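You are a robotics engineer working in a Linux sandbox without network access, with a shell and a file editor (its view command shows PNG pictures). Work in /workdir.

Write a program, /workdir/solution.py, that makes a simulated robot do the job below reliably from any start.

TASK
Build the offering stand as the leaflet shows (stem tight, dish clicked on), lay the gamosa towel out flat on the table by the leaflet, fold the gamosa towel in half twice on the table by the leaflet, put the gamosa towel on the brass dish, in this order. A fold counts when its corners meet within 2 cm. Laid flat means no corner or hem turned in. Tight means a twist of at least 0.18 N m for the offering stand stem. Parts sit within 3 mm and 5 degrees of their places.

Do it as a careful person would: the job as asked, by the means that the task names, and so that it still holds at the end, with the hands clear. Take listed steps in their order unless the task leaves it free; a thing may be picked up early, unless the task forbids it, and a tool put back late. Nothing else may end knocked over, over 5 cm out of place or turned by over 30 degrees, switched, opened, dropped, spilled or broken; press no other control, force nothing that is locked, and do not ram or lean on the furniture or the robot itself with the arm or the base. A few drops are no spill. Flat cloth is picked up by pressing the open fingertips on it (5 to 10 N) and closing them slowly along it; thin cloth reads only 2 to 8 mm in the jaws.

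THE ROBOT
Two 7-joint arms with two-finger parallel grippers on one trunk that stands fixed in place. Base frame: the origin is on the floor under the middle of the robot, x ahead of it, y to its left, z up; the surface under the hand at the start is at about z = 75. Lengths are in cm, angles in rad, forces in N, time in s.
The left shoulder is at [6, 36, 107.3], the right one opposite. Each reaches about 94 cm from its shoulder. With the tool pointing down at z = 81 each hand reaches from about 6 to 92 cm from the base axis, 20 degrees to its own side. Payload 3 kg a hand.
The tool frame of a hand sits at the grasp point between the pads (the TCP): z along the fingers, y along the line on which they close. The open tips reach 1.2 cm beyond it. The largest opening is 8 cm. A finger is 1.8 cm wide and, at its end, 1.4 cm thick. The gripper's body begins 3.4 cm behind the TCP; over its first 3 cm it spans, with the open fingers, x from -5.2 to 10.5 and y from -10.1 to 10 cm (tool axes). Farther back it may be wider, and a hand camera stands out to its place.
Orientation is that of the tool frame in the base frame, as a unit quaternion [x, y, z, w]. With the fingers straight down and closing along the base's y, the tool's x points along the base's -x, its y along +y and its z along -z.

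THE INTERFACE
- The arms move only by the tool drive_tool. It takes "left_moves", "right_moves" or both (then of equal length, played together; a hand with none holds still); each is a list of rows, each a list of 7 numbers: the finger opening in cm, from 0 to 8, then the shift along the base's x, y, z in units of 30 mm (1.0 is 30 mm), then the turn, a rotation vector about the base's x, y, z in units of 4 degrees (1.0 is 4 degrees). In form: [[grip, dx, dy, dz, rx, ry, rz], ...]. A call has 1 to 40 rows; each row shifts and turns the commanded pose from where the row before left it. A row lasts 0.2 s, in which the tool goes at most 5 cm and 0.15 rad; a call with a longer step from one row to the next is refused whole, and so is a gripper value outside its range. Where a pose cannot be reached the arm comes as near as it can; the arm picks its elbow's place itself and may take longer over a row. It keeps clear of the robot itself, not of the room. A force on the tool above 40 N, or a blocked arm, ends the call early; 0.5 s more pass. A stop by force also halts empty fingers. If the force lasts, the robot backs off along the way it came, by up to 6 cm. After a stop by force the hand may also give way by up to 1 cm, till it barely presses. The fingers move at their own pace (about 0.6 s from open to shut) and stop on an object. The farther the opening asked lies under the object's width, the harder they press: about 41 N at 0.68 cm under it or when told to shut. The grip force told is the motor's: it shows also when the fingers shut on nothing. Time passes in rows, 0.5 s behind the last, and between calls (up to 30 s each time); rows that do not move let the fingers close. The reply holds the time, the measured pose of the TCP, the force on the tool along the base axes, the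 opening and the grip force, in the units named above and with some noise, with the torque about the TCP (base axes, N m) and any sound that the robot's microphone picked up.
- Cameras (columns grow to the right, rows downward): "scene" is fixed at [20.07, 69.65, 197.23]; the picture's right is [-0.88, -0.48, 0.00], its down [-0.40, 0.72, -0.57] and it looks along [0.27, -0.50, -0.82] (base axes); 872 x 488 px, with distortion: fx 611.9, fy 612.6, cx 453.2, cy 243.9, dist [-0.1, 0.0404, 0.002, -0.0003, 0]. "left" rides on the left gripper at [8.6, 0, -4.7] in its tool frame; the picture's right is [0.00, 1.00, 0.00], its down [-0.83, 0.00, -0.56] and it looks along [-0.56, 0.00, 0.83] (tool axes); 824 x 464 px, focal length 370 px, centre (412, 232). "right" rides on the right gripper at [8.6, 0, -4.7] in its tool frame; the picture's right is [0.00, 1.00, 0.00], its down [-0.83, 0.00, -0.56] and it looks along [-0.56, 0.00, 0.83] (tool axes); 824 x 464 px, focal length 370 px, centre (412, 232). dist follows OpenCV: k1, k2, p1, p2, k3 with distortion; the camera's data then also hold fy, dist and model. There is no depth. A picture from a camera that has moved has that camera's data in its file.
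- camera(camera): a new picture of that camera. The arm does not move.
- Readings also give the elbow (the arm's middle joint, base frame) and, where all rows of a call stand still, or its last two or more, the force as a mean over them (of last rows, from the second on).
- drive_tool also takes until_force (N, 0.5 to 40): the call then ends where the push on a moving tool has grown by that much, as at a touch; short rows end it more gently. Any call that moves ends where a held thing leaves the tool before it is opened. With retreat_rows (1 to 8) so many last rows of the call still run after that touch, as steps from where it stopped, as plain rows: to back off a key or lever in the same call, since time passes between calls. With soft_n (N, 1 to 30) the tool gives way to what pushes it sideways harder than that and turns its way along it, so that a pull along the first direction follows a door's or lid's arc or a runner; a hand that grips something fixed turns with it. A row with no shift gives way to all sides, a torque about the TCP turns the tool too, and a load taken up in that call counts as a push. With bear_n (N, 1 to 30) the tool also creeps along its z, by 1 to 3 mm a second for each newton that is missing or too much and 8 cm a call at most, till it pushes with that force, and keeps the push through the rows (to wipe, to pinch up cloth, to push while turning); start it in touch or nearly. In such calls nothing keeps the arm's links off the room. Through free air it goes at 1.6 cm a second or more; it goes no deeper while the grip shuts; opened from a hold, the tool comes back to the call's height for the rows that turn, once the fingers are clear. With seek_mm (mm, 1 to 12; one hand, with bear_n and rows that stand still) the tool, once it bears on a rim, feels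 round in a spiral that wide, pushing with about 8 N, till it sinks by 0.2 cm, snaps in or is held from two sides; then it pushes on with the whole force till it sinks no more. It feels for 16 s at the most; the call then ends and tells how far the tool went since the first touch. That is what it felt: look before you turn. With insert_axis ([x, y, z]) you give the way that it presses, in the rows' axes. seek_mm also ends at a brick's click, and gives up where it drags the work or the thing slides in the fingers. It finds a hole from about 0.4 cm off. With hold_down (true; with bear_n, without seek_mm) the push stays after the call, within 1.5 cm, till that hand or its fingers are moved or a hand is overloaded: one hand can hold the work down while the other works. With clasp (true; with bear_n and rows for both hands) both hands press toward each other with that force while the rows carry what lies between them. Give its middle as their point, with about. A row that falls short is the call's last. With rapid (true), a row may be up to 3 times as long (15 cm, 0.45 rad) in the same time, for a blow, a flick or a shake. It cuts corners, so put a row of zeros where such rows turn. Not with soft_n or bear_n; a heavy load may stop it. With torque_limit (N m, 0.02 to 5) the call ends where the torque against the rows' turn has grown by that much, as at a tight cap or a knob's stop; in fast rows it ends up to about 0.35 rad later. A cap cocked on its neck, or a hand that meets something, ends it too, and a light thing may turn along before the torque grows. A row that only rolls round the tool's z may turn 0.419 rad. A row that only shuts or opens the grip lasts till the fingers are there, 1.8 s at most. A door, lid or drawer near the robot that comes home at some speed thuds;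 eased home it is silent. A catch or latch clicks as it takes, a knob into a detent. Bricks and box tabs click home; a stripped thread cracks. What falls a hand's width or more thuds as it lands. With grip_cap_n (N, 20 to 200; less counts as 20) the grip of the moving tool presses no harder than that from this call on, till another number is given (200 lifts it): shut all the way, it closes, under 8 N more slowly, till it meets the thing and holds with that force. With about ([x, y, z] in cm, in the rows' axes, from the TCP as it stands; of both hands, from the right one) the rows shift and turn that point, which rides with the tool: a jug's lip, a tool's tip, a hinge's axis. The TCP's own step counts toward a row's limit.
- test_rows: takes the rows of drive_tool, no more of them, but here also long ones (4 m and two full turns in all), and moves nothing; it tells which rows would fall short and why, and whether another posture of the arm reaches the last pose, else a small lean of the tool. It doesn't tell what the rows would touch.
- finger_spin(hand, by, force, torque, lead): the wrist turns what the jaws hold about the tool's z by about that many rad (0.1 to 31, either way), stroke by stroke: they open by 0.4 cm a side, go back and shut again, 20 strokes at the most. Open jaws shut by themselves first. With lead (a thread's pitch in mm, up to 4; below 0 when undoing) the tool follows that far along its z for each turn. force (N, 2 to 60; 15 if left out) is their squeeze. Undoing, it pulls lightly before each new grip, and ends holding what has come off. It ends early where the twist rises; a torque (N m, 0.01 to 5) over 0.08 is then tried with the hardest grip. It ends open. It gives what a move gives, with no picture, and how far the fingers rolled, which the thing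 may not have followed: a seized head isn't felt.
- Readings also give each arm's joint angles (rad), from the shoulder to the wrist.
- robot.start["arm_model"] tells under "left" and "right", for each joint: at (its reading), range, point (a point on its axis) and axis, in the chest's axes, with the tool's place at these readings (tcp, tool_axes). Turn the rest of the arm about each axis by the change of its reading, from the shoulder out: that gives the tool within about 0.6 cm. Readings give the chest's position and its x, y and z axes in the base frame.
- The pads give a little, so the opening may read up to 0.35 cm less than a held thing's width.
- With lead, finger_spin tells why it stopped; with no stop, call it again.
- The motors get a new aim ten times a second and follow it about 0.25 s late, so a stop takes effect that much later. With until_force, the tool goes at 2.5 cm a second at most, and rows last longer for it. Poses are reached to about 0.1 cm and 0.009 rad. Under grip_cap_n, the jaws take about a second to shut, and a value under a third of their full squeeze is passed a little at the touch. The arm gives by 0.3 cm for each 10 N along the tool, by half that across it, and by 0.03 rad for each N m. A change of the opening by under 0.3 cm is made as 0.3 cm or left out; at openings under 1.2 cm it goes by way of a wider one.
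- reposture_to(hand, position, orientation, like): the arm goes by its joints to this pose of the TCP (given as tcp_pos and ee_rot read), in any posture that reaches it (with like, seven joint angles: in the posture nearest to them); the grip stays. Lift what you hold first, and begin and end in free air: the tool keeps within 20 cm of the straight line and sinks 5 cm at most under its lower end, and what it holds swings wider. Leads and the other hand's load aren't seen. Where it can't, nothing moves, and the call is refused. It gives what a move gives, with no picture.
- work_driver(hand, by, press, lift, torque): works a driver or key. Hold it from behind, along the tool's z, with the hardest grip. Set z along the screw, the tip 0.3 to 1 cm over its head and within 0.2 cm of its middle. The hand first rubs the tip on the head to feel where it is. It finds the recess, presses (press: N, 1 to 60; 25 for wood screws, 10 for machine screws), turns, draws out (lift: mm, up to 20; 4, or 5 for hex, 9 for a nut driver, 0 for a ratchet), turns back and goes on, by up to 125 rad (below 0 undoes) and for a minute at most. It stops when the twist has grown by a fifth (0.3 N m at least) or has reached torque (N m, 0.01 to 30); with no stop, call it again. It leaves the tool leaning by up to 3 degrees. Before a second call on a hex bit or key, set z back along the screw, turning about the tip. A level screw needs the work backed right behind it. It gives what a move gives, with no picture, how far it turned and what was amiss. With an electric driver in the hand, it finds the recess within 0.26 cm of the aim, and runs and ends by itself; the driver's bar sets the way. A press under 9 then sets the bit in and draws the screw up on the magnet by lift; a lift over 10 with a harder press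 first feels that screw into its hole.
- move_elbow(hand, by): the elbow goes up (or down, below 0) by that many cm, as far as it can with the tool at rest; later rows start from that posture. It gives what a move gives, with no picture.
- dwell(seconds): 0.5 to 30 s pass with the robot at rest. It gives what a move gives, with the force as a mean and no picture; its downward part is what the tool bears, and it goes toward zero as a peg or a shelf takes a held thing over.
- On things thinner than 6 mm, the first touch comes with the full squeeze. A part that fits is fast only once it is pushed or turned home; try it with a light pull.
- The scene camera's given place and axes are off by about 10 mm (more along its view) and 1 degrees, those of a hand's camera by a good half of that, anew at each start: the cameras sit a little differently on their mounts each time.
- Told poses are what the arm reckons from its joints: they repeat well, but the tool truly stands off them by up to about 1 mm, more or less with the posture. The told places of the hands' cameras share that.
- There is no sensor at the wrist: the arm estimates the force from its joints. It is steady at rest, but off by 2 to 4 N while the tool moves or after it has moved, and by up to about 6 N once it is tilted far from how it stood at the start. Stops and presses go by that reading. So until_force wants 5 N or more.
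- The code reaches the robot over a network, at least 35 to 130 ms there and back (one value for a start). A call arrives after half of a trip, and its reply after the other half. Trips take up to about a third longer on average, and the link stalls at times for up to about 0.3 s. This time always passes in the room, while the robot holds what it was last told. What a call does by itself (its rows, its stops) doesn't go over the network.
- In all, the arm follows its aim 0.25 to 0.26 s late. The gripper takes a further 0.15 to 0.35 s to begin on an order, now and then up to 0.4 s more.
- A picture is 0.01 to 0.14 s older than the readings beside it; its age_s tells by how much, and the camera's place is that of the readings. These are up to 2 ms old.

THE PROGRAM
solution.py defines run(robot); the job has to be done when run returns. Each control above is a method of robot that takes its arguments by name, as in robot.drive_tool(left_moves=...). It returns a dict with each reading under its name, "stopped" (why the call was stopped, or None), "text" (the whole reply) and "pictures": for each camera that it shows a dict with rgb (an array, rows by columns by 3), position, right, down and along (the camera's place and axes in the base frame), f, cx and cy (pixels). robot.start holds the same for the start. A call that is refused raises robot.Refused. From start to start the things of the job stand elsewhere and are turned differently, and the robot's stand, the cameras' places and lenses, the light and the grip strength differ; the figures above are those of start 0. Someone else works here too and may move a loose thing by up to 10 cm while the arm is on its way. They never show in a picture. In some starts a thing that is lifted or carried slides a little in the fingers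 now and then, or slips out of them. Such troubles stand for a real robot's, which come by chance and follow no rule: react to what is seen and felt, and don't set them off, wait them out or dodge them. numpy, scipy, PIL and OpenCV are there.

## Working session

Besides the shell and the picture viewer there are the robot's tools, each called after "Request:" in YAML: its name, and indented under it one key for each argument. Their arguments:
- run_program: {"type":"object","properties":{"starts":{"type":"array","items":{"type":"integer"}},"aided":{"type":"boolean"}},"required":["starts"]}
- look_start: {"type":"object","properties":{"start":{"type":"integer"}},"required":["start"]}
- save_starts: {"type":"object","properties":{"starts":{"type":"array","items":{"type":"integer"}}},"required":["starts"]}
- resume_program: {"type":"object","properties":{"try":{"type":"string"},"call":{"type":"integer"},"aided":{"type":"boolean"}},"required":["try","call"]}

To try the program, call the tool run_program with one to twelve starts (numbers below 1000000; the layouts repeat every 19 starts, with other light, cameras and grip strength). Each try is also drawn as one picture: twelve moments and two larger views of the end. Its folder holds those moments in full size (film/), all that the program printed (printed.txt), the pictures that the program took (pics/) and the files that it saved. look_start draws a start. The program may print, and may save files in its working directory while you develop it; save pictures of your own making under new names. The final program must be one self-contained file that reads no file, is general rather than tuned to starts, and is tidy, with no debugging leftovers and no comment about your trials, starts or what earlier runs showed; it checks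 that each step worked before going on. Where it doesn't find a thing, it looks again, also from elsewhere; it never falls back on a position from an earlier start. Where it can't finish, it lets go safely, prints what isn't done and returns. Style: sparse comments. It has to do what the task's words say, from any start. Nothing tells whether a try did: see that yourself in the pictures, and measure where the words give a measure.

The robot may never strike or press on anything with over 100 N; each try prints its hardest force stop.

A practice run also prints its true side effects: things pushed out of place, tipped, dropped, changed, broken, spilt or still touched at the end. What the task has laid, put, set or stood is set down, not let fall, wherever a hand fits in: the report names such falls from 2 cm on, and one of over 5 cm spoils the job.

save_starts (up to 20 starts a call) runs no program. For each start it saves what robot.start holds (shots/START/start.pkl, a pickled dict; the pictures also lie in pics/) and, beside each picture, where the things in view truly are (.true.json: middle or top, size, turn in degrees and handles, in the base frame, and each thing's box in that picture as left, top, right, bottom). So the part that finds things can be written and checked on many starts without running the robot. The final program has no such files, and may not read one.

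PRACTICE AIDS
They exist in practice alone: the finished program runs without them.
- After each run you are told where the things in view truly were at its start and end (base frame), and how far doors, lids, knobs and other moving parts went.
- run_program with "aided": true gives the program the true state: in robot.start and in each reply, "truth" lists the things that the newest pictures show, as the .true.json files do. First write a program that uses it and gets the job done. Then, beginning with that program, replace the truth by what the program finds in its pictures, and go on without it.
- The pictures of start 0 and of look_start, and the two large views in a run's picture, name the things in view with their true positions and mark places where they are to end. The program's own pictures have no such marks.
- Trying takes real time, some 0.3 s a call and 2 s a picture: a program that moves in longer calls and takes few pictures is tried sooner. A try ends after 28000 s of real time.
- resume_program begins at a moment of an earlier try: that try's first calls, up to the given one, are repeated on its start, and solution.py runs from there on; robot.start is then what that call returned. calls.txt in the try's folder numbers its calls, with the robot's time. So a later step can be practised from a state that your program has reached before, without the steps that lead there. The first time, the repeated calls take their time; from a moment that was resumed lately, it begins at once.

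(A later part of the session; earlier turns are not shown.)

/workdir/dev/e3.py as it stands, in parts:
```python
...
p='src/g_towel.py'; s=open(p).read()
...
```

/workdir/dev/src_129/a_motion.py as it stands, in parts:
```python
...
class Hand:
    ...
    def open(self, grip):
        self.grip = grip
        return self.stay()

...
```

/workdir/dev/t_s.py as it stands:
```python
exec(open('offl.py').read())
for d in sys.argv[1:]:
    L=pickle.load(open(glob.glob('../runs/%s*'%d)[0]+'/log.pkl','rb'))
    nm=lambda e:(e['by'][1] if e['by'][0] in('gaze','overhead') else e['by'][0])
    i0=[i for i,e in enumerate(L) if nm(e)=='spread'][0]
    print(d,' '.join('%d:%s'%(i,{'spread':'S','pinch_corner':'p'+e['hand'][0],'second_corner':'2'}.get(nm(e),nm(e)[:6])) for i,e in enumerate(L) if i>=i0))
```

```bash
cd /workdir/dev; cat > t_f1.py <<'EOF'
import glob,re,sys,numpy as np
for r in sys.argv[1:]:
  for d in sorted(glob.glob('../runs/%s_*'%r)):
    t=open(d+'/printed.txt',errors='ignore').read().split('\n W')
    for a,b in zip(t,t[1:]):
        w=b.split()
        if w[2]!='fold_across': continue
        try: k=np.array([[float(v) for v in x.split(',')] for x in w[3:7]]); k0=np.array([[float(v) for v in x.split(',')] for x in a.split()[3:7]])
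        except Exception: continue
        o=np.lexsort((k0[:,1]>15,k0[:,0]>15)); nr,nl,fr,fl=k[o]; p=re.findall(r'p(0\.\d+/0\.\d+)',a)
        print(d[8:11],d[-3:],'near top %.1f,%.1f  bottom-top %+.1f,%+.1f  far %+.1f,%+.1f'%(*nr[:2],*(nl-nr)[:2],*(fl-fr)[:2]),'z',w[8],p[-1] if p else '')
EOF
python3 t_f1.py 124 129 132; diff <(grep -n "def fold_across" -A24 src_129/g_towel.py | cut -d- -f2-) <(grep -n "def fold_across" -A24 src/g_towel.py| cut -d- -f2-) | head -12
```

```text
124 153 near top 3.6,5.0  bottom-top -1.1,+0.8  far -1.0,+0.7 z 76.8 0.22/0.22
124 154 near top 3.5,5.0  bottom-top -1.0,+0.5  far -1.2,+0.4 z 76.7 0.27/0.21
124 156 near top 3.2,4.8  bottom-top -0.7,+0.5  far -0.9,+0.4 z 76.5 0.28/0.22
124 159 near top 3.1,4.8  bottom-top -0.2,+0.7  far -0.4,+0.8 z 76.6 0.23/0.22
124 159 near top 2.8,5.1  bottom-top +0.3,+0.4  far +1.9,-1.0 z 76.7 0.28/0.22
124 160 near top 3.5,4.6  bottom-top -0.8,+0.7  far -0.9,+0.9 z 76.6 0.23/0.26
124 161 near top 7.0,5.0  bottom-top -0.1,+0.5  far -0.3,+0.7 z 76.6 0.23/0.23
124 165 near top 3.6,4.7  bottom-top -0.9,+0.7  far -0.5,+0.3 z 76.6 0.27/0.27
124 167 near top 7.4,4.8  bottom-top -0.7,+0.6  far -0.8,+0.6 z 76.6 0.24/0.27
129 171 near top 2.8,5.0  bottom-top -0.6,+0.5  far -0.3,+0.2 z 76.6 0.26/0.28
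129 172 near top 3.0,5.2  bottom-top -0.9,+1.1  far -1.0,+0.5 z 76.8 0.23/0.26
129 173 near top 3.1,5.1  bottom-top -1.0,+0.6  far -0.9,+0.3 z 76.6 0.26/0.26
129 174 near top 2.9,5.3  bottom-top -0.5,+0.4  far -0.4,+0.2 z 76.5 0.22/0.25
129 175 near top 3.5,5.0  bottom-top -1.0,+0.3  far -1.0,+0.5 z 76.5 0.26/0.26
129 176 near top 2.6,5.3  bottom-top -0.6,+0.5  far -0.5,+0.3 z 76.6 0.22/0.28
129 177 near top 3.0,5.1  bottom-top -0.6,+0.4  far -0.9,+0.3 z 76.6 0.25/0.25
129 178 near top 3.1,5.3  bottom-top -0.4,-0.1  far +1.0,-1.2 z 76.7 0.26/0.26
129 180 near top 6.9,4.7  bottom-top -1.4,+1.4  far -1.5,+0.6 z 78.2 0.23/0.23
129 184 near top 2.7,5.2  bottom-top -0.4,+0.6  far -0.5,+0.7 z 76.7 0.23/0.23
129 187 near top 3.1,5.1  bottom-top -0.8,+0.6  far -0.8,+0.4 z 76.7 0.25/0.22
129 187 near top 4.9,5.1  bottom-top -0.8,+0.2  far +0.0,-0.9 z 77.3 0.25/0.22
132 179 near top 2.5,5.5  bottom-top -2.0,+3.0  far -2.0,+1.1 z 77.4 0.23/0.23
132 179 near top 3.0,5.1  bottom-top -1.8,+2.0  far -1.8,+0.7 z 76.9 0.23/0.26
132 191 near top 2.6,5.0  bottom-top -1.2,+1.4  far -1.4,+0.6 z 77.8 0.22/0.26
132 192 near top 2.3,5.4  bottom-top -1.8,+2.4  far -2.0,+0.6 z 77.7 0.26/0.26
132 194 near top 2.2,8.2  bottom-top -1.4,+0.5  far -1.2,+0.3 z 77.8 0.25/0.29
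132 195 near top 1.8,8.1  bottom-top -1.1,+0.3  far -1.0,+0.3 z 77.9 0.25/0.28
132 198 near top 2.1,8.3  bottom-top -1.6,+0.3  far -1.5,+0.4 z 78.0 0.23/0.27
132 203 near top 2.9,5.1  bottom-top -0.6,+0.6  far -0.6,+0.1 z 76.6 0.27/0.27
132 206 near top 1.1,7.7  bottom-top -0.5,+0.2  far -0.6,+0.6 z 77.1 0.23/0.22
1c1
< 356:    def fold_across(self, sheet, tips):
---
> 351:    def fold_across(self, sheet, tips):
10,11c10,11
<         middle = (near + far) / 2 - 0.3 * along
<         poses = self.in_line(at(middle, TABLE + 4), far - near - 5.6 * across - 0.36 * ((far - near) @ along) * along, 0)
---
>         middle = (near + far) / 2 - 0.45 * along
>         poses = self.in_line(at(middle, TABLE + 4), far - near - 5.6 * across + (0.3 - 0.36 * (far - near) @ along) * along, 0)
```

```bash
cd /workdir/dev; python3 t_s.py 132_start192 132_start179 132_start198 132_start194 132_start191 132_start206
```

```text
132_start192 43:S 44:pl 45:2 46:2 47:pr 48:S 49:fold_a 50:folded 51:folded 52:fold_a 53:folded 54:S 55:S 56:pl 57:S 58:S 59:pl 60:2
132_start179 36:S 37:pl 38:2 39:2 40:pr 41:S 42:fold_a 43:folded 44:folded 45:fold_a 46:folded 47:folded 48:folded 49:S 50:fetch 51:S 52:pl 53:2 54:2 55:pr 56:S 57:fold_a 58:folded
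132_start198 36:S 37:pl 38:2 39:2 40:pr 41:S 42:fold_a 43:folded 44:folded 45:fold_a 46:folded 47:S 48:S 49:pl 50:2 51:2 52:2 53:S 54:2 55:pr 56:S 57:pl
132_start194 43:S 44:pl 45:2 46:2 47:pr 48:pr 49:S 50:pl 51:pr 52:pr 53:S 54:S 55:pl 56:2 57:2 58:pr 59:S 60:fold_a 61:folded 62:folded 63:fold_a 64:folded 65:folded
132_start191 36:S 37:pl 38:2 39:2 40:pr 41:S 42:pl 43:pr 44:S 45:fold_a 46:folded 47:folded 48:fold_a 49:folded 50:folded 51:folded 52:S 53:fetch 54:S 55:pl 56:2 57:2 58:2 59:S
132_start206 50:S 51:pl 52:2 53:2 54:pr 55:S 56:fold_a 57:folded 58:folded 59:fold_a 60:folded 61:folded 62:folded
```

```bash
cd /workdir/dev; wc -l src/*.py; cat build.sh; cat src/a_motion.py
```

```text
  349 src/a_motion.py
  160 src/b_view.py
   34 src/c_survey.py
  115 src/d_parts.py
  408 src/e_stand.py
  199 src/f_cloth.py
  542 src/g_towel.py
   16 src/h_run.py
 1823 total
#!/bin/bash
# build.sh [dev files...] : solution.py = src/[a-p]_*.py + dev files
cd /workdir/dev; cat src/[a-p]_*.py > ../solution.py; for f in "$@"; do echo >> ../solution.py; cat $f >> ../solution.py; done; python3 -m py_compile ../solution.py && wc -l ../solution.py
"""Builds the offering stand, lays the gamosa flat, folds it twice and puts it on the dish.

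After a first survey everything is reckoned in the table's frame: the origin lies under the middle
of its near edge, x points to the leaflet, y to the left. Lengths are in cm.
"""
import itertools
import math
from contextlib import suppress
from math import radians as rad

import cv2
import numpy as np
from scipy.ndimage import binary_fill_holes
from scipy.optimize import least_squares, minimize
from scipy.spatial.transform import Rotation

TABLE = 75.0
HALF_WIDTH = 42.0
LEAFLET = 37.8
DISH_RADIUS, DISH_FLOOR = 16.3, 91.55
TIP = 1.23
CAMERA_AT = np.array([8.6, 0.0, -4.7])
CAMERA_LEAN = rad(34.2)
PAD_CORNER = np.array([0.9, 4.92, 0.92])
FINGER_ROW = 320
UP = np.array([0.0, 0.0, 1.0])
DOWN = np.diag([-1.0, 1.0, -1.0])


class Trouble(Exception):
    """A step did not work out and may be tried again."""


class Bump(Trouble):
    """The arm met more force than it allows."""


class Short(Trouble):
    """The arm could not reach a pose."""


class Stuck(Exception):
    """The job cannot go on."""


def norm(v):
    return float(np.linalg.norm(v))


def unit(v):
    return np.asarray(v, float) / max(norm(v), 1e-9)


def at(xy, z):
    xy = np.asarray(xy, float)[..., :2]
    return np.concatenate([xy, np.full_like(xy[..., :1], z)], -1)


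def heading(angle):
    return np.stack([np.cos(angle), np.sin(angle)], -1)


def around(count):
    return heading(np.arange(count) * math.tau / count)


def angle_of(v):
    return math.atan2(v[1], v[0])


def left_of(v):
    return np.array([-v[1], v[0]])


def wrap(angle, near=0.0):
    return near + (angle - near + math.pi) % math.tau - math.pi


def turned(vector):
    return Rotation.from_rotvec(vector).as_matrix()


def grid(low, high, step):
    return np.stack(np.meshgrid(*(np.arange(a, b + step / 2, step) for a, b in zip(low, high)), indexing='ij'), -1)


def ramp(value, low, high):
    return np.clip((value - low) / (high - low), 0, 1)


class Pose:
    """A TCP place, a yaw (from the camera toward the fingers) and a lean (the level vector, in rad, that the fingers point to)."""

    def __init__(self, pos, yaw, lean=(0.0, 0.0)):
        self.pos, self.yaw, self.lean = np.array(pos, float), float(yaw), np.array(lean, float)

    @classmethod
    def of(cls, pos, rot, near):
        lean = unit(rot[:2, 2]) * math.acos(np.clip(-rot[2, 2], -1, 1))
        rest = cls(pos, 0, lean).rot.T @ rot
        return cls(pos, wrap(-math.atan2(rest[1, 0], rest[0, 0]), near), lean)

    @property
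    def rot(self):
        return turned([self.lean[1], -self.lean[0], 0]) @ turned(UP * self.yaw) @ DOWN

    def to(self, pos):
        return Pose(pos, self.yaw, self.lean)

    def moved(self, shift):
        return self.to(self.pos + shift)

    def level(self, z):
        return self.to(at(self.pos, z))

    def distance(self, other):
        return norm(other.pos - self.pos) + 10 * (abs(other.yaw - self.yaw) + norm(other.lean - self.lean))

    def toward(self, other, part):
        return Pose(*(a + (b - a) * part for a, b in
                      ((self.pos, other.pos), (self.yaw, other.yaw), (self.lean, other.lean))))


def viewpoint(eye, yaw, tilt):
    """The pose that puts the hand camera at eye, looking tilt away from straight down toward yaw."""
    pose = Pose(eye, yaw, heading(yaw) * (tilt - CAMERA_LEAN))
    return pose.moved(-pose.rot @ CAMERA_AT)


def hand_points(pose, grip):
    """Points on the outside of the fingers, the gripper and its camera."""
    fingers = [(x, grip / 2 + y, z) for x in (-0.9, 0.9) for y, z in ((0, 1.2), (1.4, 1.2), (1.6, -1), (2.6, -3))]
    body = [(x, y, z) for x in (-3.2, 3.2) for y in (0, 5, 10) for z in (-3.4, -9)] + [(-5.2, 0, -5), (7, 2, -3.4), (10.5, 3, -3.4)]
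    half = np.array(fingers + body)
    return pose.pos + np.vstack([half, half * [1, -1, 1]]) @ pose.rot.T


class Hand:
    def __init__(self, rig, name):
        self.rig, self.name = rig, name
        self.side = 1 if name == 'left' else -1
        self.grip, self.yaw = 8.0, 0.0
        self.mount, self.balance, self.bias = np.zeros(6), np.ones(3), np.zeros(3)

    def reading(self, key):
        return self.rig.state[f'{self.name}_{key}']

    @property
    def pos(self):
        return self.rig.local(self.reading('tcp_pos')) + self.bias

    @property
    def rot(self):
        return self.rig.axes.T @ Rotation.from_quat(self.reading('ee_rot')).as_matrix()

    @property
    def pose(self):
        return Pose.of(self.pos, self.rot, self.yaw)

    @property
    def gap(self):
        return self.reading('finger_gap')

    @property
    def force(self):
        return self.rig.axes.T @ self.rig.state.get(f'{self.name}_mean force', self.reading('force'))

    @property
    def shoulder(self):
        return self.rig.local([6.0, 36.0 * self.side, 107.3])

    def bearing(self, pos):
        return angle_of(pos[:2] - self.shoulder[:2])

    def easy_yaw(self, pos):
        """The yaw at which the wrist is in the middle of its range."""
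        return self.bearing(pos) - self.side * rad(45)

    def stretch(self, pose):
        """How far the wrist is from the shoulder; the arm spans about 72."""
        axis = pose.rot[:, 2]
        offset = pose.pos - 20.7 * axis - self.shoulder
        return math.hypot(offset @ axis, norm(np.cross(offset, axis)) - 8.8)

    def reaching(self, pose, limit=68.0, out=None, least=0.0):
        """The pose, leant along the line from the shoulder or in a given direction as far as the reach needs."""
        out = (heading(self.bearing(pose.pos)) if out is None else out) * (1 if self.stretch(pose) > least else -1)
        for extra in np.radians(np.arange(0, 70, 2)):
            leant = Pose(pose.pos, pose.yaw, pose.lean + out * extra)
            if least < self.stretch(leant) < limit:
                break
        return leant

    def move(self, *way, **options):
        return self.rig.move({self: way}, **options)

    def can(self, *way):
        return self.rig.can({self: way})

    def way_to(self, pose, height):
        now = self.pose
        return now.level(max(now.pos[2], height)), pose.level(max(pose.pos[2], height)), pose

    def rise(self, z):
        """Goes up to z, giving up some of its lean and yaw where the arm needs that."""
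        now = self.pose
        if now.pos[2] > z - 0.5:
            return
        for ease, shift in itertools.product((0, 0.25, 0.6, 1), (0, 6, -6)):
            goal = now.toward(Pose(now.pos, self.easy_yaw(now.pos)), ease).to(at(now.pos[:2] + shift * heading(self.bearing(now.pos)), z))
            if self.can(goal):
                return self.move(goal, step=3)
        self.move(now.level(z))

    def straighten(self, place, z=104):
        """Lifts the hand and brings the arm to its usual posture over a place."""
        self.rise(z - 2)
        pose = Pose(at(place, z), self.easy_yaw(place))
        pose = self.reaching(pose.moved(at(heading(self.bearing(place)), 0) * max(40 - self.stretch(pose), 0)))
        self.rig.call('reposture_to', hand=self.name, position=(self.rig.origin + self.rig.axes @ pose.pos).tolist(),
                      orientation=Rotation.from_matrix(self.rig.axes @ pose.rot).as_quat().tolist(),
                      like=[0.1, 0.0, 0.1, 2.0, 0.0, 1.1, -0.8])
        self.yaw = pose.yaw

    def flare(self):
        """Brings the elbow up and a little outward, where it is clear of the other arm."""
        for by in (30, -3):
            with suppress(Trouble):
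                self.rig.call('move_elbow', hand=self.name, by=by)

    def park(self):
        self.straighten(self.rig.local([42, 42 * self.side, 0]), 114)

    def settle(self, pose):
        for _ in range(3):
            self.move(pose, step=2)
            if norm(self.pos - pose.pos) < 0.06:
                break

    def touch(self, shift, force=5, step=0.3):
        """Moves until something is felt; tells whether it was."""
        with suppress(Bump):
            return bool(self.move(self.pose.moved(shift), step=step, until_force=force)['stopped'])
        return True

    def stay(self, rows=1, **options):
        return self.rig.drive({self: [[self.grip] + [0.0] * 6] * rows}, **options)

    def open(self, grip):
        self.grip = grip
        return self.stay()

    def look(self):
        picture = self.rig.call('camera', camera=self.name)['pictures'][self.name]
        return View(picture, self)


class Rig:
    def __init__(self, robot):
        self.robot, self.state = robot, robot.start
        self.origin, self.axes, self.dish = np.zeros(3), np.eye(3), None
        self.left, self.right = self.hands = Hand(self, 'left'), Hand(self, 'right')

    def local(self, point):
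        return (np.asarray(point, float) - self.origin) @ self.axes

    def adopt_frame(self, origin, yaw):
        self.origin, self.axes = at(origin, 0), turned(UP * yaw)
        for hand in self.hands:
            hand.yaw -= yaw

    def call(self, control, **arguments):
        try:
            reply = getattr(self.robot, control)(**arguments)
        except self.robot.Refused as refusal:
            raise Trouble(f'{control} was refused: {refusal}')
        if 'left_tcp_pos' in reply:
            self.state = reply
        return reply

    def row(self, grip, a, b):
        spin = Rotation.from_matrix(b.rot @ a.rot.T).as_rotvec(degrees=True)
        return [float(v) for v in (grip, *self.axes @ (b.pos - a.pos) / 3, *self.axes @ spin / 4)]

    def paths(self, ways, step, turn):
        paths = {hand: [hand.pose] for hand in ways}
        for goals in zip(*ways.values()):
            legs = [(path, path[-1], goal) for path, goal in zip(paths.values(), goals)]
            count = max(math.ceil(max(norm(b.pos - a.pos) / step, (abs(b.yaw - a.yaw) + norm(b.lean - a.lean)) / turn) - 0.01)
                        for _, a, b in legs)
            for path, a, b in legs:
                path += [a.toward(b, (i + 1) / count) for i in range(count)]
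        return {hand: path if len(path) > 1 else path * 2 for hand, path in paths.items()}

    def rows(self, paths):
        return {hand: [self.row(hand.grip, a, b) for a, b in zip(path, path[1:])] for hand, path in paths.items()}

    def can(self, ways):
        rows = self.rows(self.paths(ways, 25, 0.7))
        return not self.grazes(ways) and 'fall short' not in self.call('test_rows', **{f'{hand.name}_moves': rows[hand] for hand in rows})['text']

    def drive(self, rows, **options):
        reply = self.call('drive_tool', **{f'{hand.name}_moves': rows[hand] for hand in rows}, **options)
        stop = reply['stopped'] or ''
        if 'left the tool' in stop:
            raise Trouble('it slipped out of the fingers')
        if 'passed its limit' in stop or 'blocked' in stop:
            raise Bump('the arm met something')
        if 'out of reach' in reply['text']:
            raise Short('a pose was out of reach')
        return reply

    def headroom(self, pose, grip):
        """How far a hand in a pose stays from the finished stand's dish."""
        wrist = np.vstack([pose.pos + at(6 * around(8), -back) @ pose.rot.T for back in range(10, 26, 5)])
        points = np.vstack([hand_points(pose, grip), wrist])
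        radius, z = np.linalg.norm(points[:, :2] - self.dish, axis=1), points[:, 2]
        return np.max([radius - DISH_RADIUS, z - np.interp(radius, (14, 15.4), (DISH_FLOOR - 2, DISH_FLOOR + 2)), 89 - z], 0).min()

    def grazes(self, ways):
        for hand, path in self.paths(ways, 2.5, 0.14).items() if self.dish is not None else ():
            rooms = [self.headroom(pose, hand.grip) for pose in path]
            if min(rooms) < min(rooms[0] - 0.1, 0.4):
                return True
        return False

    def move(self, ways, step=4.0, turn=0.14, retries=2, **options):
        if self.grazes(ways):
            raise Trouble('the way would graze the dish')
        paths = self.paths(ways, step, turn)
        for first in range(0, max(map(len, paths.values())) - 1, 40):
            part = {hand: path[first:first + 41] for hand, path in paths.items()}
            for hand, path in part.items():
                hand.yaw = (min(pose.yaw for pose in path) + max(pose.yaw for pose in path)) / 2
            try:
                reply = self.drive(self.rows(part), **options)
            except Short:
                misses = sum(np.array([pose.distance(hand.pose) for pose in path]) for hand, path in paths.items())
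                if misses[-1] < 0.8:
                    return self.state
                if not retries:
                    raise
                for hand in self.hands:
                    hand.flare()
                rest = min(first + misses[first:first + 41].argmin() + 1, len(misses) - 1)
                return self.move({hand: path[rest:] for hand, path in paths.items()}, step, turn, retries - 1, **options)
            if reply['stopped']:
                break
        return reply
```

```bash
cd /workdir/dev; cat src/f_cloth.py; cat src/h_run.py
```

```text
def red(colours):
    """How red each place of a map is against the reddest near it; wood, white and glare give none."""
    excess = np.maximum(colours[..., 0] - colours[..., 1] - 2 * np.maximum(colours[..., 1] - colours[..., 2], 0), 0)
    return ramp(excess / np.maximum(cv2.dilate(excess, disc(1)), 0.3 * colours[..., 0] + 10), 0.25, 0.65)


def white(colours):
    green, blue, _ = chroma(colours)
    return ramp(green, -0.06, -0.02) * ramp(blue, -0.2, -0.12)


def disc(width):
    return cv2.getStructuringElement(cv2.MORPH_ELLIPSE, (2 * round(width / 2 / Sheet.STEP) + 1,) * 2)


class Corner:
    """A corner of the towel: its tip, and the directions of the red long hem and of the white end from there."""
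    DIAMOND = np.array([4.3, 4.1])
    PRINT = [(grid(low, high, 0.2).reshape(-1, 2), is_red) for low, high, is_red in (
        ((0.3, 0.3), (1.7, 1.1), True), ((2.0, 0.3), (4.0, 1.1), True), ((1.6, 1.8), (1.6, 3.6), True),
        ((-0.9, 0.2), (-0.3, 1.4), False), ((0.2, -0.9), (3.6, -0.3), False), ((0.3, 1.9), (0.9, 3.5), False),
        ((2.3, 1.9), (3.1, 2.9), False))]

    def __init__(self, tip, hem, end, score=1.0, curled=False):
        self.tip, self.hem, self.end, self.score, self.curled = tip, hem, end, score, curled
        self.inward = unit(hem + end)
        self.side = 1 if end @ left_of(hem) > 0 else -1

    @classmethod
    def facing(cls, tip, angle):
        """A corner of the folded towel, with its end running at an angle and its hem to the left of that."""
        return cls(np.array(tip, float), left_of(heading(angle)), heading(angle))

    def spot(self, insets):
        return self.tip + np.asarray(insets) @ [self.hem, self.end]

    def middle(self, size):
        return self.spot(size / 2)


class Sheet:
    """The towel from above: a map of its red print, and the outline of all cloth that hangs together with it."""
    STEP = 0.125

    def __init__(self, view, low=(-2, -14), high=(LEAFLET - 0.5, HALF_WIDTH + 2), z=TABLE + 0.1):
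        self.points = grid(low, high, self.STEP)
        colours, self.seen = view.sample(at(self.points, z))
        self.red = (red(colours) * self.seen).astype(np.float32)
        pale = white(colours) * self.seen
        pale *= (self.points[..., 0] > 0.8) | (colours[..., 1] > 0.8 * np.percentile(colours[..., 1] * pale, 98))
        cloth = (cv2.GaussianBlur(pale.astype(np.float32), (0, 0), 1) > 0.5) | (self.red > 0.5)
        cloth = cv2.morphologyEx(cv2.morphologyEx(cloth.astype(np.uint8), cv2.MORPH_CLOSE, disc(0.8)), cv2.MORPH_OPEN, disc(0.5))
        _, labels = cv2.connectedComponents(cloth)
        amounts = np.bincount(labels.ravel(), (self.red * cloth).ravel()) * self.STEP ** 2
        self.mask = binary_fill_holes((labels == amounts.argmax()) & (amounts.max() > 2))
        self.cloth = self.points[self.mask]
        dot, gap, frame = (self.filtered([(np.vstack([radius * around(24) for radius in radii]), True)])
                           for radii in ((0.1, 0.25), (0.7,), (1.15, 1.25)))
        self.diamonds = np.minimum(dot, frame) - gap

    def filtered(self, pattern):
        half = round(4.5 / self.STEP)
        kernel = np.zeros((2 * half + 1,) * 2, np.float32)
        for spots, is_red in pattern:
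            np.add.at(kernel, tuple(np.round(spots / self.STEP).astype(int).T + half), (1 if is_red else -1) / len(spots))
        return cv2.filter2D(self.red, -1, kernel, borderType=cv2.BORDER_CONSTANT)

    def amount(self, layer, points):
        index = ((points - self.points[0, 0]) / self.STEP)[..., ::-1].astype(np.float32)
        return cv2.remap(layer.astype(np.float32), index.reshape(-1, index.shape[-2], 2), None, cv2.INTER_LINEAR).reshape(index.shape[:-1])

    def refine_corner(self, tip, angle, turn):
        best = None
        for reach, twist in ((0.3, 8), (0.1, 3)):
            options = grid((-2,) * 4, (2,) * 4, 1).reshape(-1, 4) * [reach / 2, reach / 2, rad(twist) / 2, rad(twist)]
            options += [*tip, angle, angle + turn * math.pi / 2] if best is None else best
            axes = heading(options[:, 2:])
            scores = np.prod([abs(self.amount(self.red, options[:, None, :2] + spots @ axes).mean(1) - (not is_red))
                              for spots, is_red in Corner.PRINT], 0) - 0.1 * abs((axes[:, 0] * axes[:, 1]).sum(1))
            best = options[scores.argmax()]
        axes = heading(best[2:])
        diamond = self.amount(self.diamonds, best[:2] + grid((3.6, 3.3), (5.2, 5.1), 0.1).reshape(-1, 2) @ axes).max()
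        return Corner(best[:2], *axes, float(scores.max() * (0.5 + 0.5 * ramp(diamond, 0.2, 0.5))))

    def corners(self, least=0.6):
        """The corners that the print shows, the clearest first."""
        shapes = list(itertools.product(np.radians(np.arange(0, 360, 10)), (1, -1)))
        scores = np.array([self.filtered([(spots @ [heading(angle), turn * left_of(heading(angle))], is_red) for spots, is_red in Corner.PRINT])
                           for angle, turn in shapes])
        best, which = scores.max(0), scores.argmax(0)
        peaks = np.argwhere((best == cv2.dilate(best, disc(1))) & (best > 1.7) & (cv2.erode(self.seen.astype(np.uint8), disc(3), borderValue=0) > 0))
        found = [self.refine_corner(self.points[i, j], *shapes[which[i, j]]) for i, j in peaks]
        found = sorted((corner for corner in found if corner.score > least), key=lambda corner: -corner.score)
        return [corner for i, corner in enumerate(found) if all(norm(corner.tip - other.tip) > 2 for other in found[:i])]

    def diamond_places(self):
        marks = cv2.GaussianBlur(self.diamonds, (0, 0), 1)
        return self.points[(marks == cv2.dilate(marks, disc(3))) & (marks > 0.25)]

    def curled_corners(self, goal, side):
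        """Corners whose tips may stand up, told by a diamond beside a hem that runs roughly toward a goal."""
        found = []
        for diamond, extra in itertools.product(self.diamond_places(), np.radians(np.arange(-40, 41, 3))):
            hem = heading(angle_of(goal - diamond) + extra)
            axes = np.array([hem, side * left_of(hem)])
            tip = diamond - Corner.DIAMOND @ axes
            band, beside = (self.amount(self.red, tip + grid((4, low), (10, low + 0.6), 0.2) @ axes).mean() for low in (0.4, -1.1))
            found.append(Corner(tip, *axes, band - beside, curled=True))
        return sorted((corner for corner in found if corner.score > 0.85), key=lambda corner: -corner.score)

    def hem_corners(self, ahead):
        """The corners of the long hem from which the towel runs ahead, told by their diamonds whatever the tips do."""
        pairs = [(a, b) for a, b in itertools.permutations(self.diamond_places(), 2) if a[1] - b[1] > 27 and norm(a - b) < 35]
        if not pairs:
            return []
        a, b = min(pairs, key=lambda pair: sum(pair) @ ahead)
        end = left_of(unit(b - a)) * np.sign(left_of(b - a) @ ahead)
        return [Corner(diamond - Corner.DIAMOND @ [hem, end], hem, end, curled=True) for diamond, hem in ((a, unit(b - a)), (b, unit(a - b)))
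                if norm(self.edge(diamond, -end) - diamond) < 6]

    def again(self, corner):
        """A known corner as this picture shows it; it has no score if it does not show."""
        axes = np.array([corner.hem, corner.end])
        seen = self.corners(0.6 if corner.curled else 0.25) + self.curled_corners(corner.tip + 40 * corner.hem, corner.side)
        for other in seen + [Corner(diamond - Corner.DIAMOND @ axes, *axes, curled=True) for diamond in self.diamond_places()]:
            if other.side == corner.side and norm(other.tip - corner.tip) < 3.5:
                return other
        return Corner(corner.tip, *axes, score=0.0)

    def edge(self, point, direction):
        """Where the cloth ends on the line from a point in a direction."""
        offsets = self.cloth - point
        offsets = offsets[abs(offsets @ left_of(direction)) < 1]
        if not len(offsets):
            raise Trouble('the edge of the towel was not found')
        return point + direction * np.percentile(offsets @ direction, 99.5)

    def bluntness(self, corner):
        """How far the outline at a corner stays behind the point where its two edges would meet."""
        axes = np.array([corner.hem, corner.end])
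        offsets = (self.cloth - corner.tip) @ np.linalg.inv(axes)
        offsets = offsets[(offsets < 5.5).all(1)]
        edges = [offsets[offsets[:, 1 - i] > 2.5, i] for i in (0, 1)]
        if not all(map(len, edges)):
            return math.inf
        return (np.sort(offsets.sum(1))[:2].mean() - sum(np.percentile(edge, 1) for edge in edges)) / math.sqrt(2)

    def outer_tip(self):
        """The end of the red hem that sticks out farthest, taken as a corner however it is creased."""
        hems = self.points[cv2.morphologyEx((self.mask & (self.red > 0.5)).astype(np.uint8), cv2.MORPH_OPEN, disc(0.75)) > 0]
        if not len(hems):
            return []
        tip = hems[(np.linalg.norm(hems - self.cloth.mean(0), axis=1) - 0.25 * hems[:, 1]).argmax()]
        near = self.mask & (np.linalg.norm(self.points - tip, axis=2) < 6)
        offsets = self.points[near] - tip
        inward = unit(offsets.mean(0))
        side = 1 if offsets @ left_of(inward) @ self.red[near] < 0 else -1
        return [Corner(tip, *heading(angle_of(inward) + side * np.radians([-45, 45])), score=0.0)]

    def hem_middle(self, tips, inward):
        """The middle of a long hem, halfway between the inner red bands."""
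        bands = []
        for tip, other in (tips, tips[::-1]):
            line = tip + 2.8 * inward + np.outer(np.arange(5.9, 8.5, 0.05), unit(other - tip))
            weights = self.amount(self.red, line)
            if not 0.12 < weights.mean() < 0.5:
                raise Trouble('a band of the print is not where it should be')
            bands.append(weights @ line / weights.sum())
        return self.edge(np.mean(bands, 0), -inward)

    def tip(self, direction):
        """The outermost point of the cloth in a direction."""
        if not len(self.cloth):
            raise Trouble('the towel was not found')
        return self.cloth[np.argsort(self.cloth @ direction)[-3:]].mean(0)

    def top_corner(self, toward):
        """The corner of a folded towel's top layer, told by the row of diamonds that runs from it roughly toward a direction."""
        pairs = [(a, b) for a, b in itertools.permutations(self.diamond_places(), 2) if abs(norm(b - a) - 4.5) < 0.7 and (b - a) @ toward > 0]
        if not pairs:
            raise Trouble('the top layer does not lie flat')
        first, second = min(pairs, key=lambda pair: pair[0] @ toward)
        end = unit(sum(b - a for a, b in pairs if unit(b - a) @ unit(second - first) > 0.95))
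        return Corner.facing(first - Corner.DIAMOND @ [left_of(end), end], angle_of(end))

    def stack(self, hem, end):
        """At a stack of corners: the tip of their common outline, and that of the top layer, told by its first diamond."""
        axes = np.array([hem, end])
        hems = self.points[self.mask & (self.red > 0.5)] @ axes.T
        if not len(hems):
            raise Trouble('the towel was not found')
        outer = np.percentile(hems[(hems < hems[hems.sum(1).argmin()] + 2.5).all(1)], 3, axis=0) @ axes
        spots = grid((3, 2.3), (7.5, 6.5), 0.1).reshape(-1, 2)
        marks = self.amount(self.diamonds, outer + spots @ axes)
        if marks.max() < 0.3:
            raise Trouble('the top corner does not lie flat')
        return outer, outer + np.maximum(spots[marks.argmax()] - Corner.DIAMOND, 0) @ axes


def run(robot):
    rig = Rig(robot)
    try:
        views = persist('find the table', lambda: survey(rig), lambda: [hand.park() for hand in rig.hands], 3)
        stand = Stand(rig)
        stand.build(views)
        rig.right.park()
        Towel(rig, stand.dish.place).serve()
    except (Stuck, Trouble) as step:
        print(f'Not done: {step}, and what follows it.')
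    for hand in rig.hands:
        with suppress(Trouble):
            hand.open(8)
            hand.park()
```

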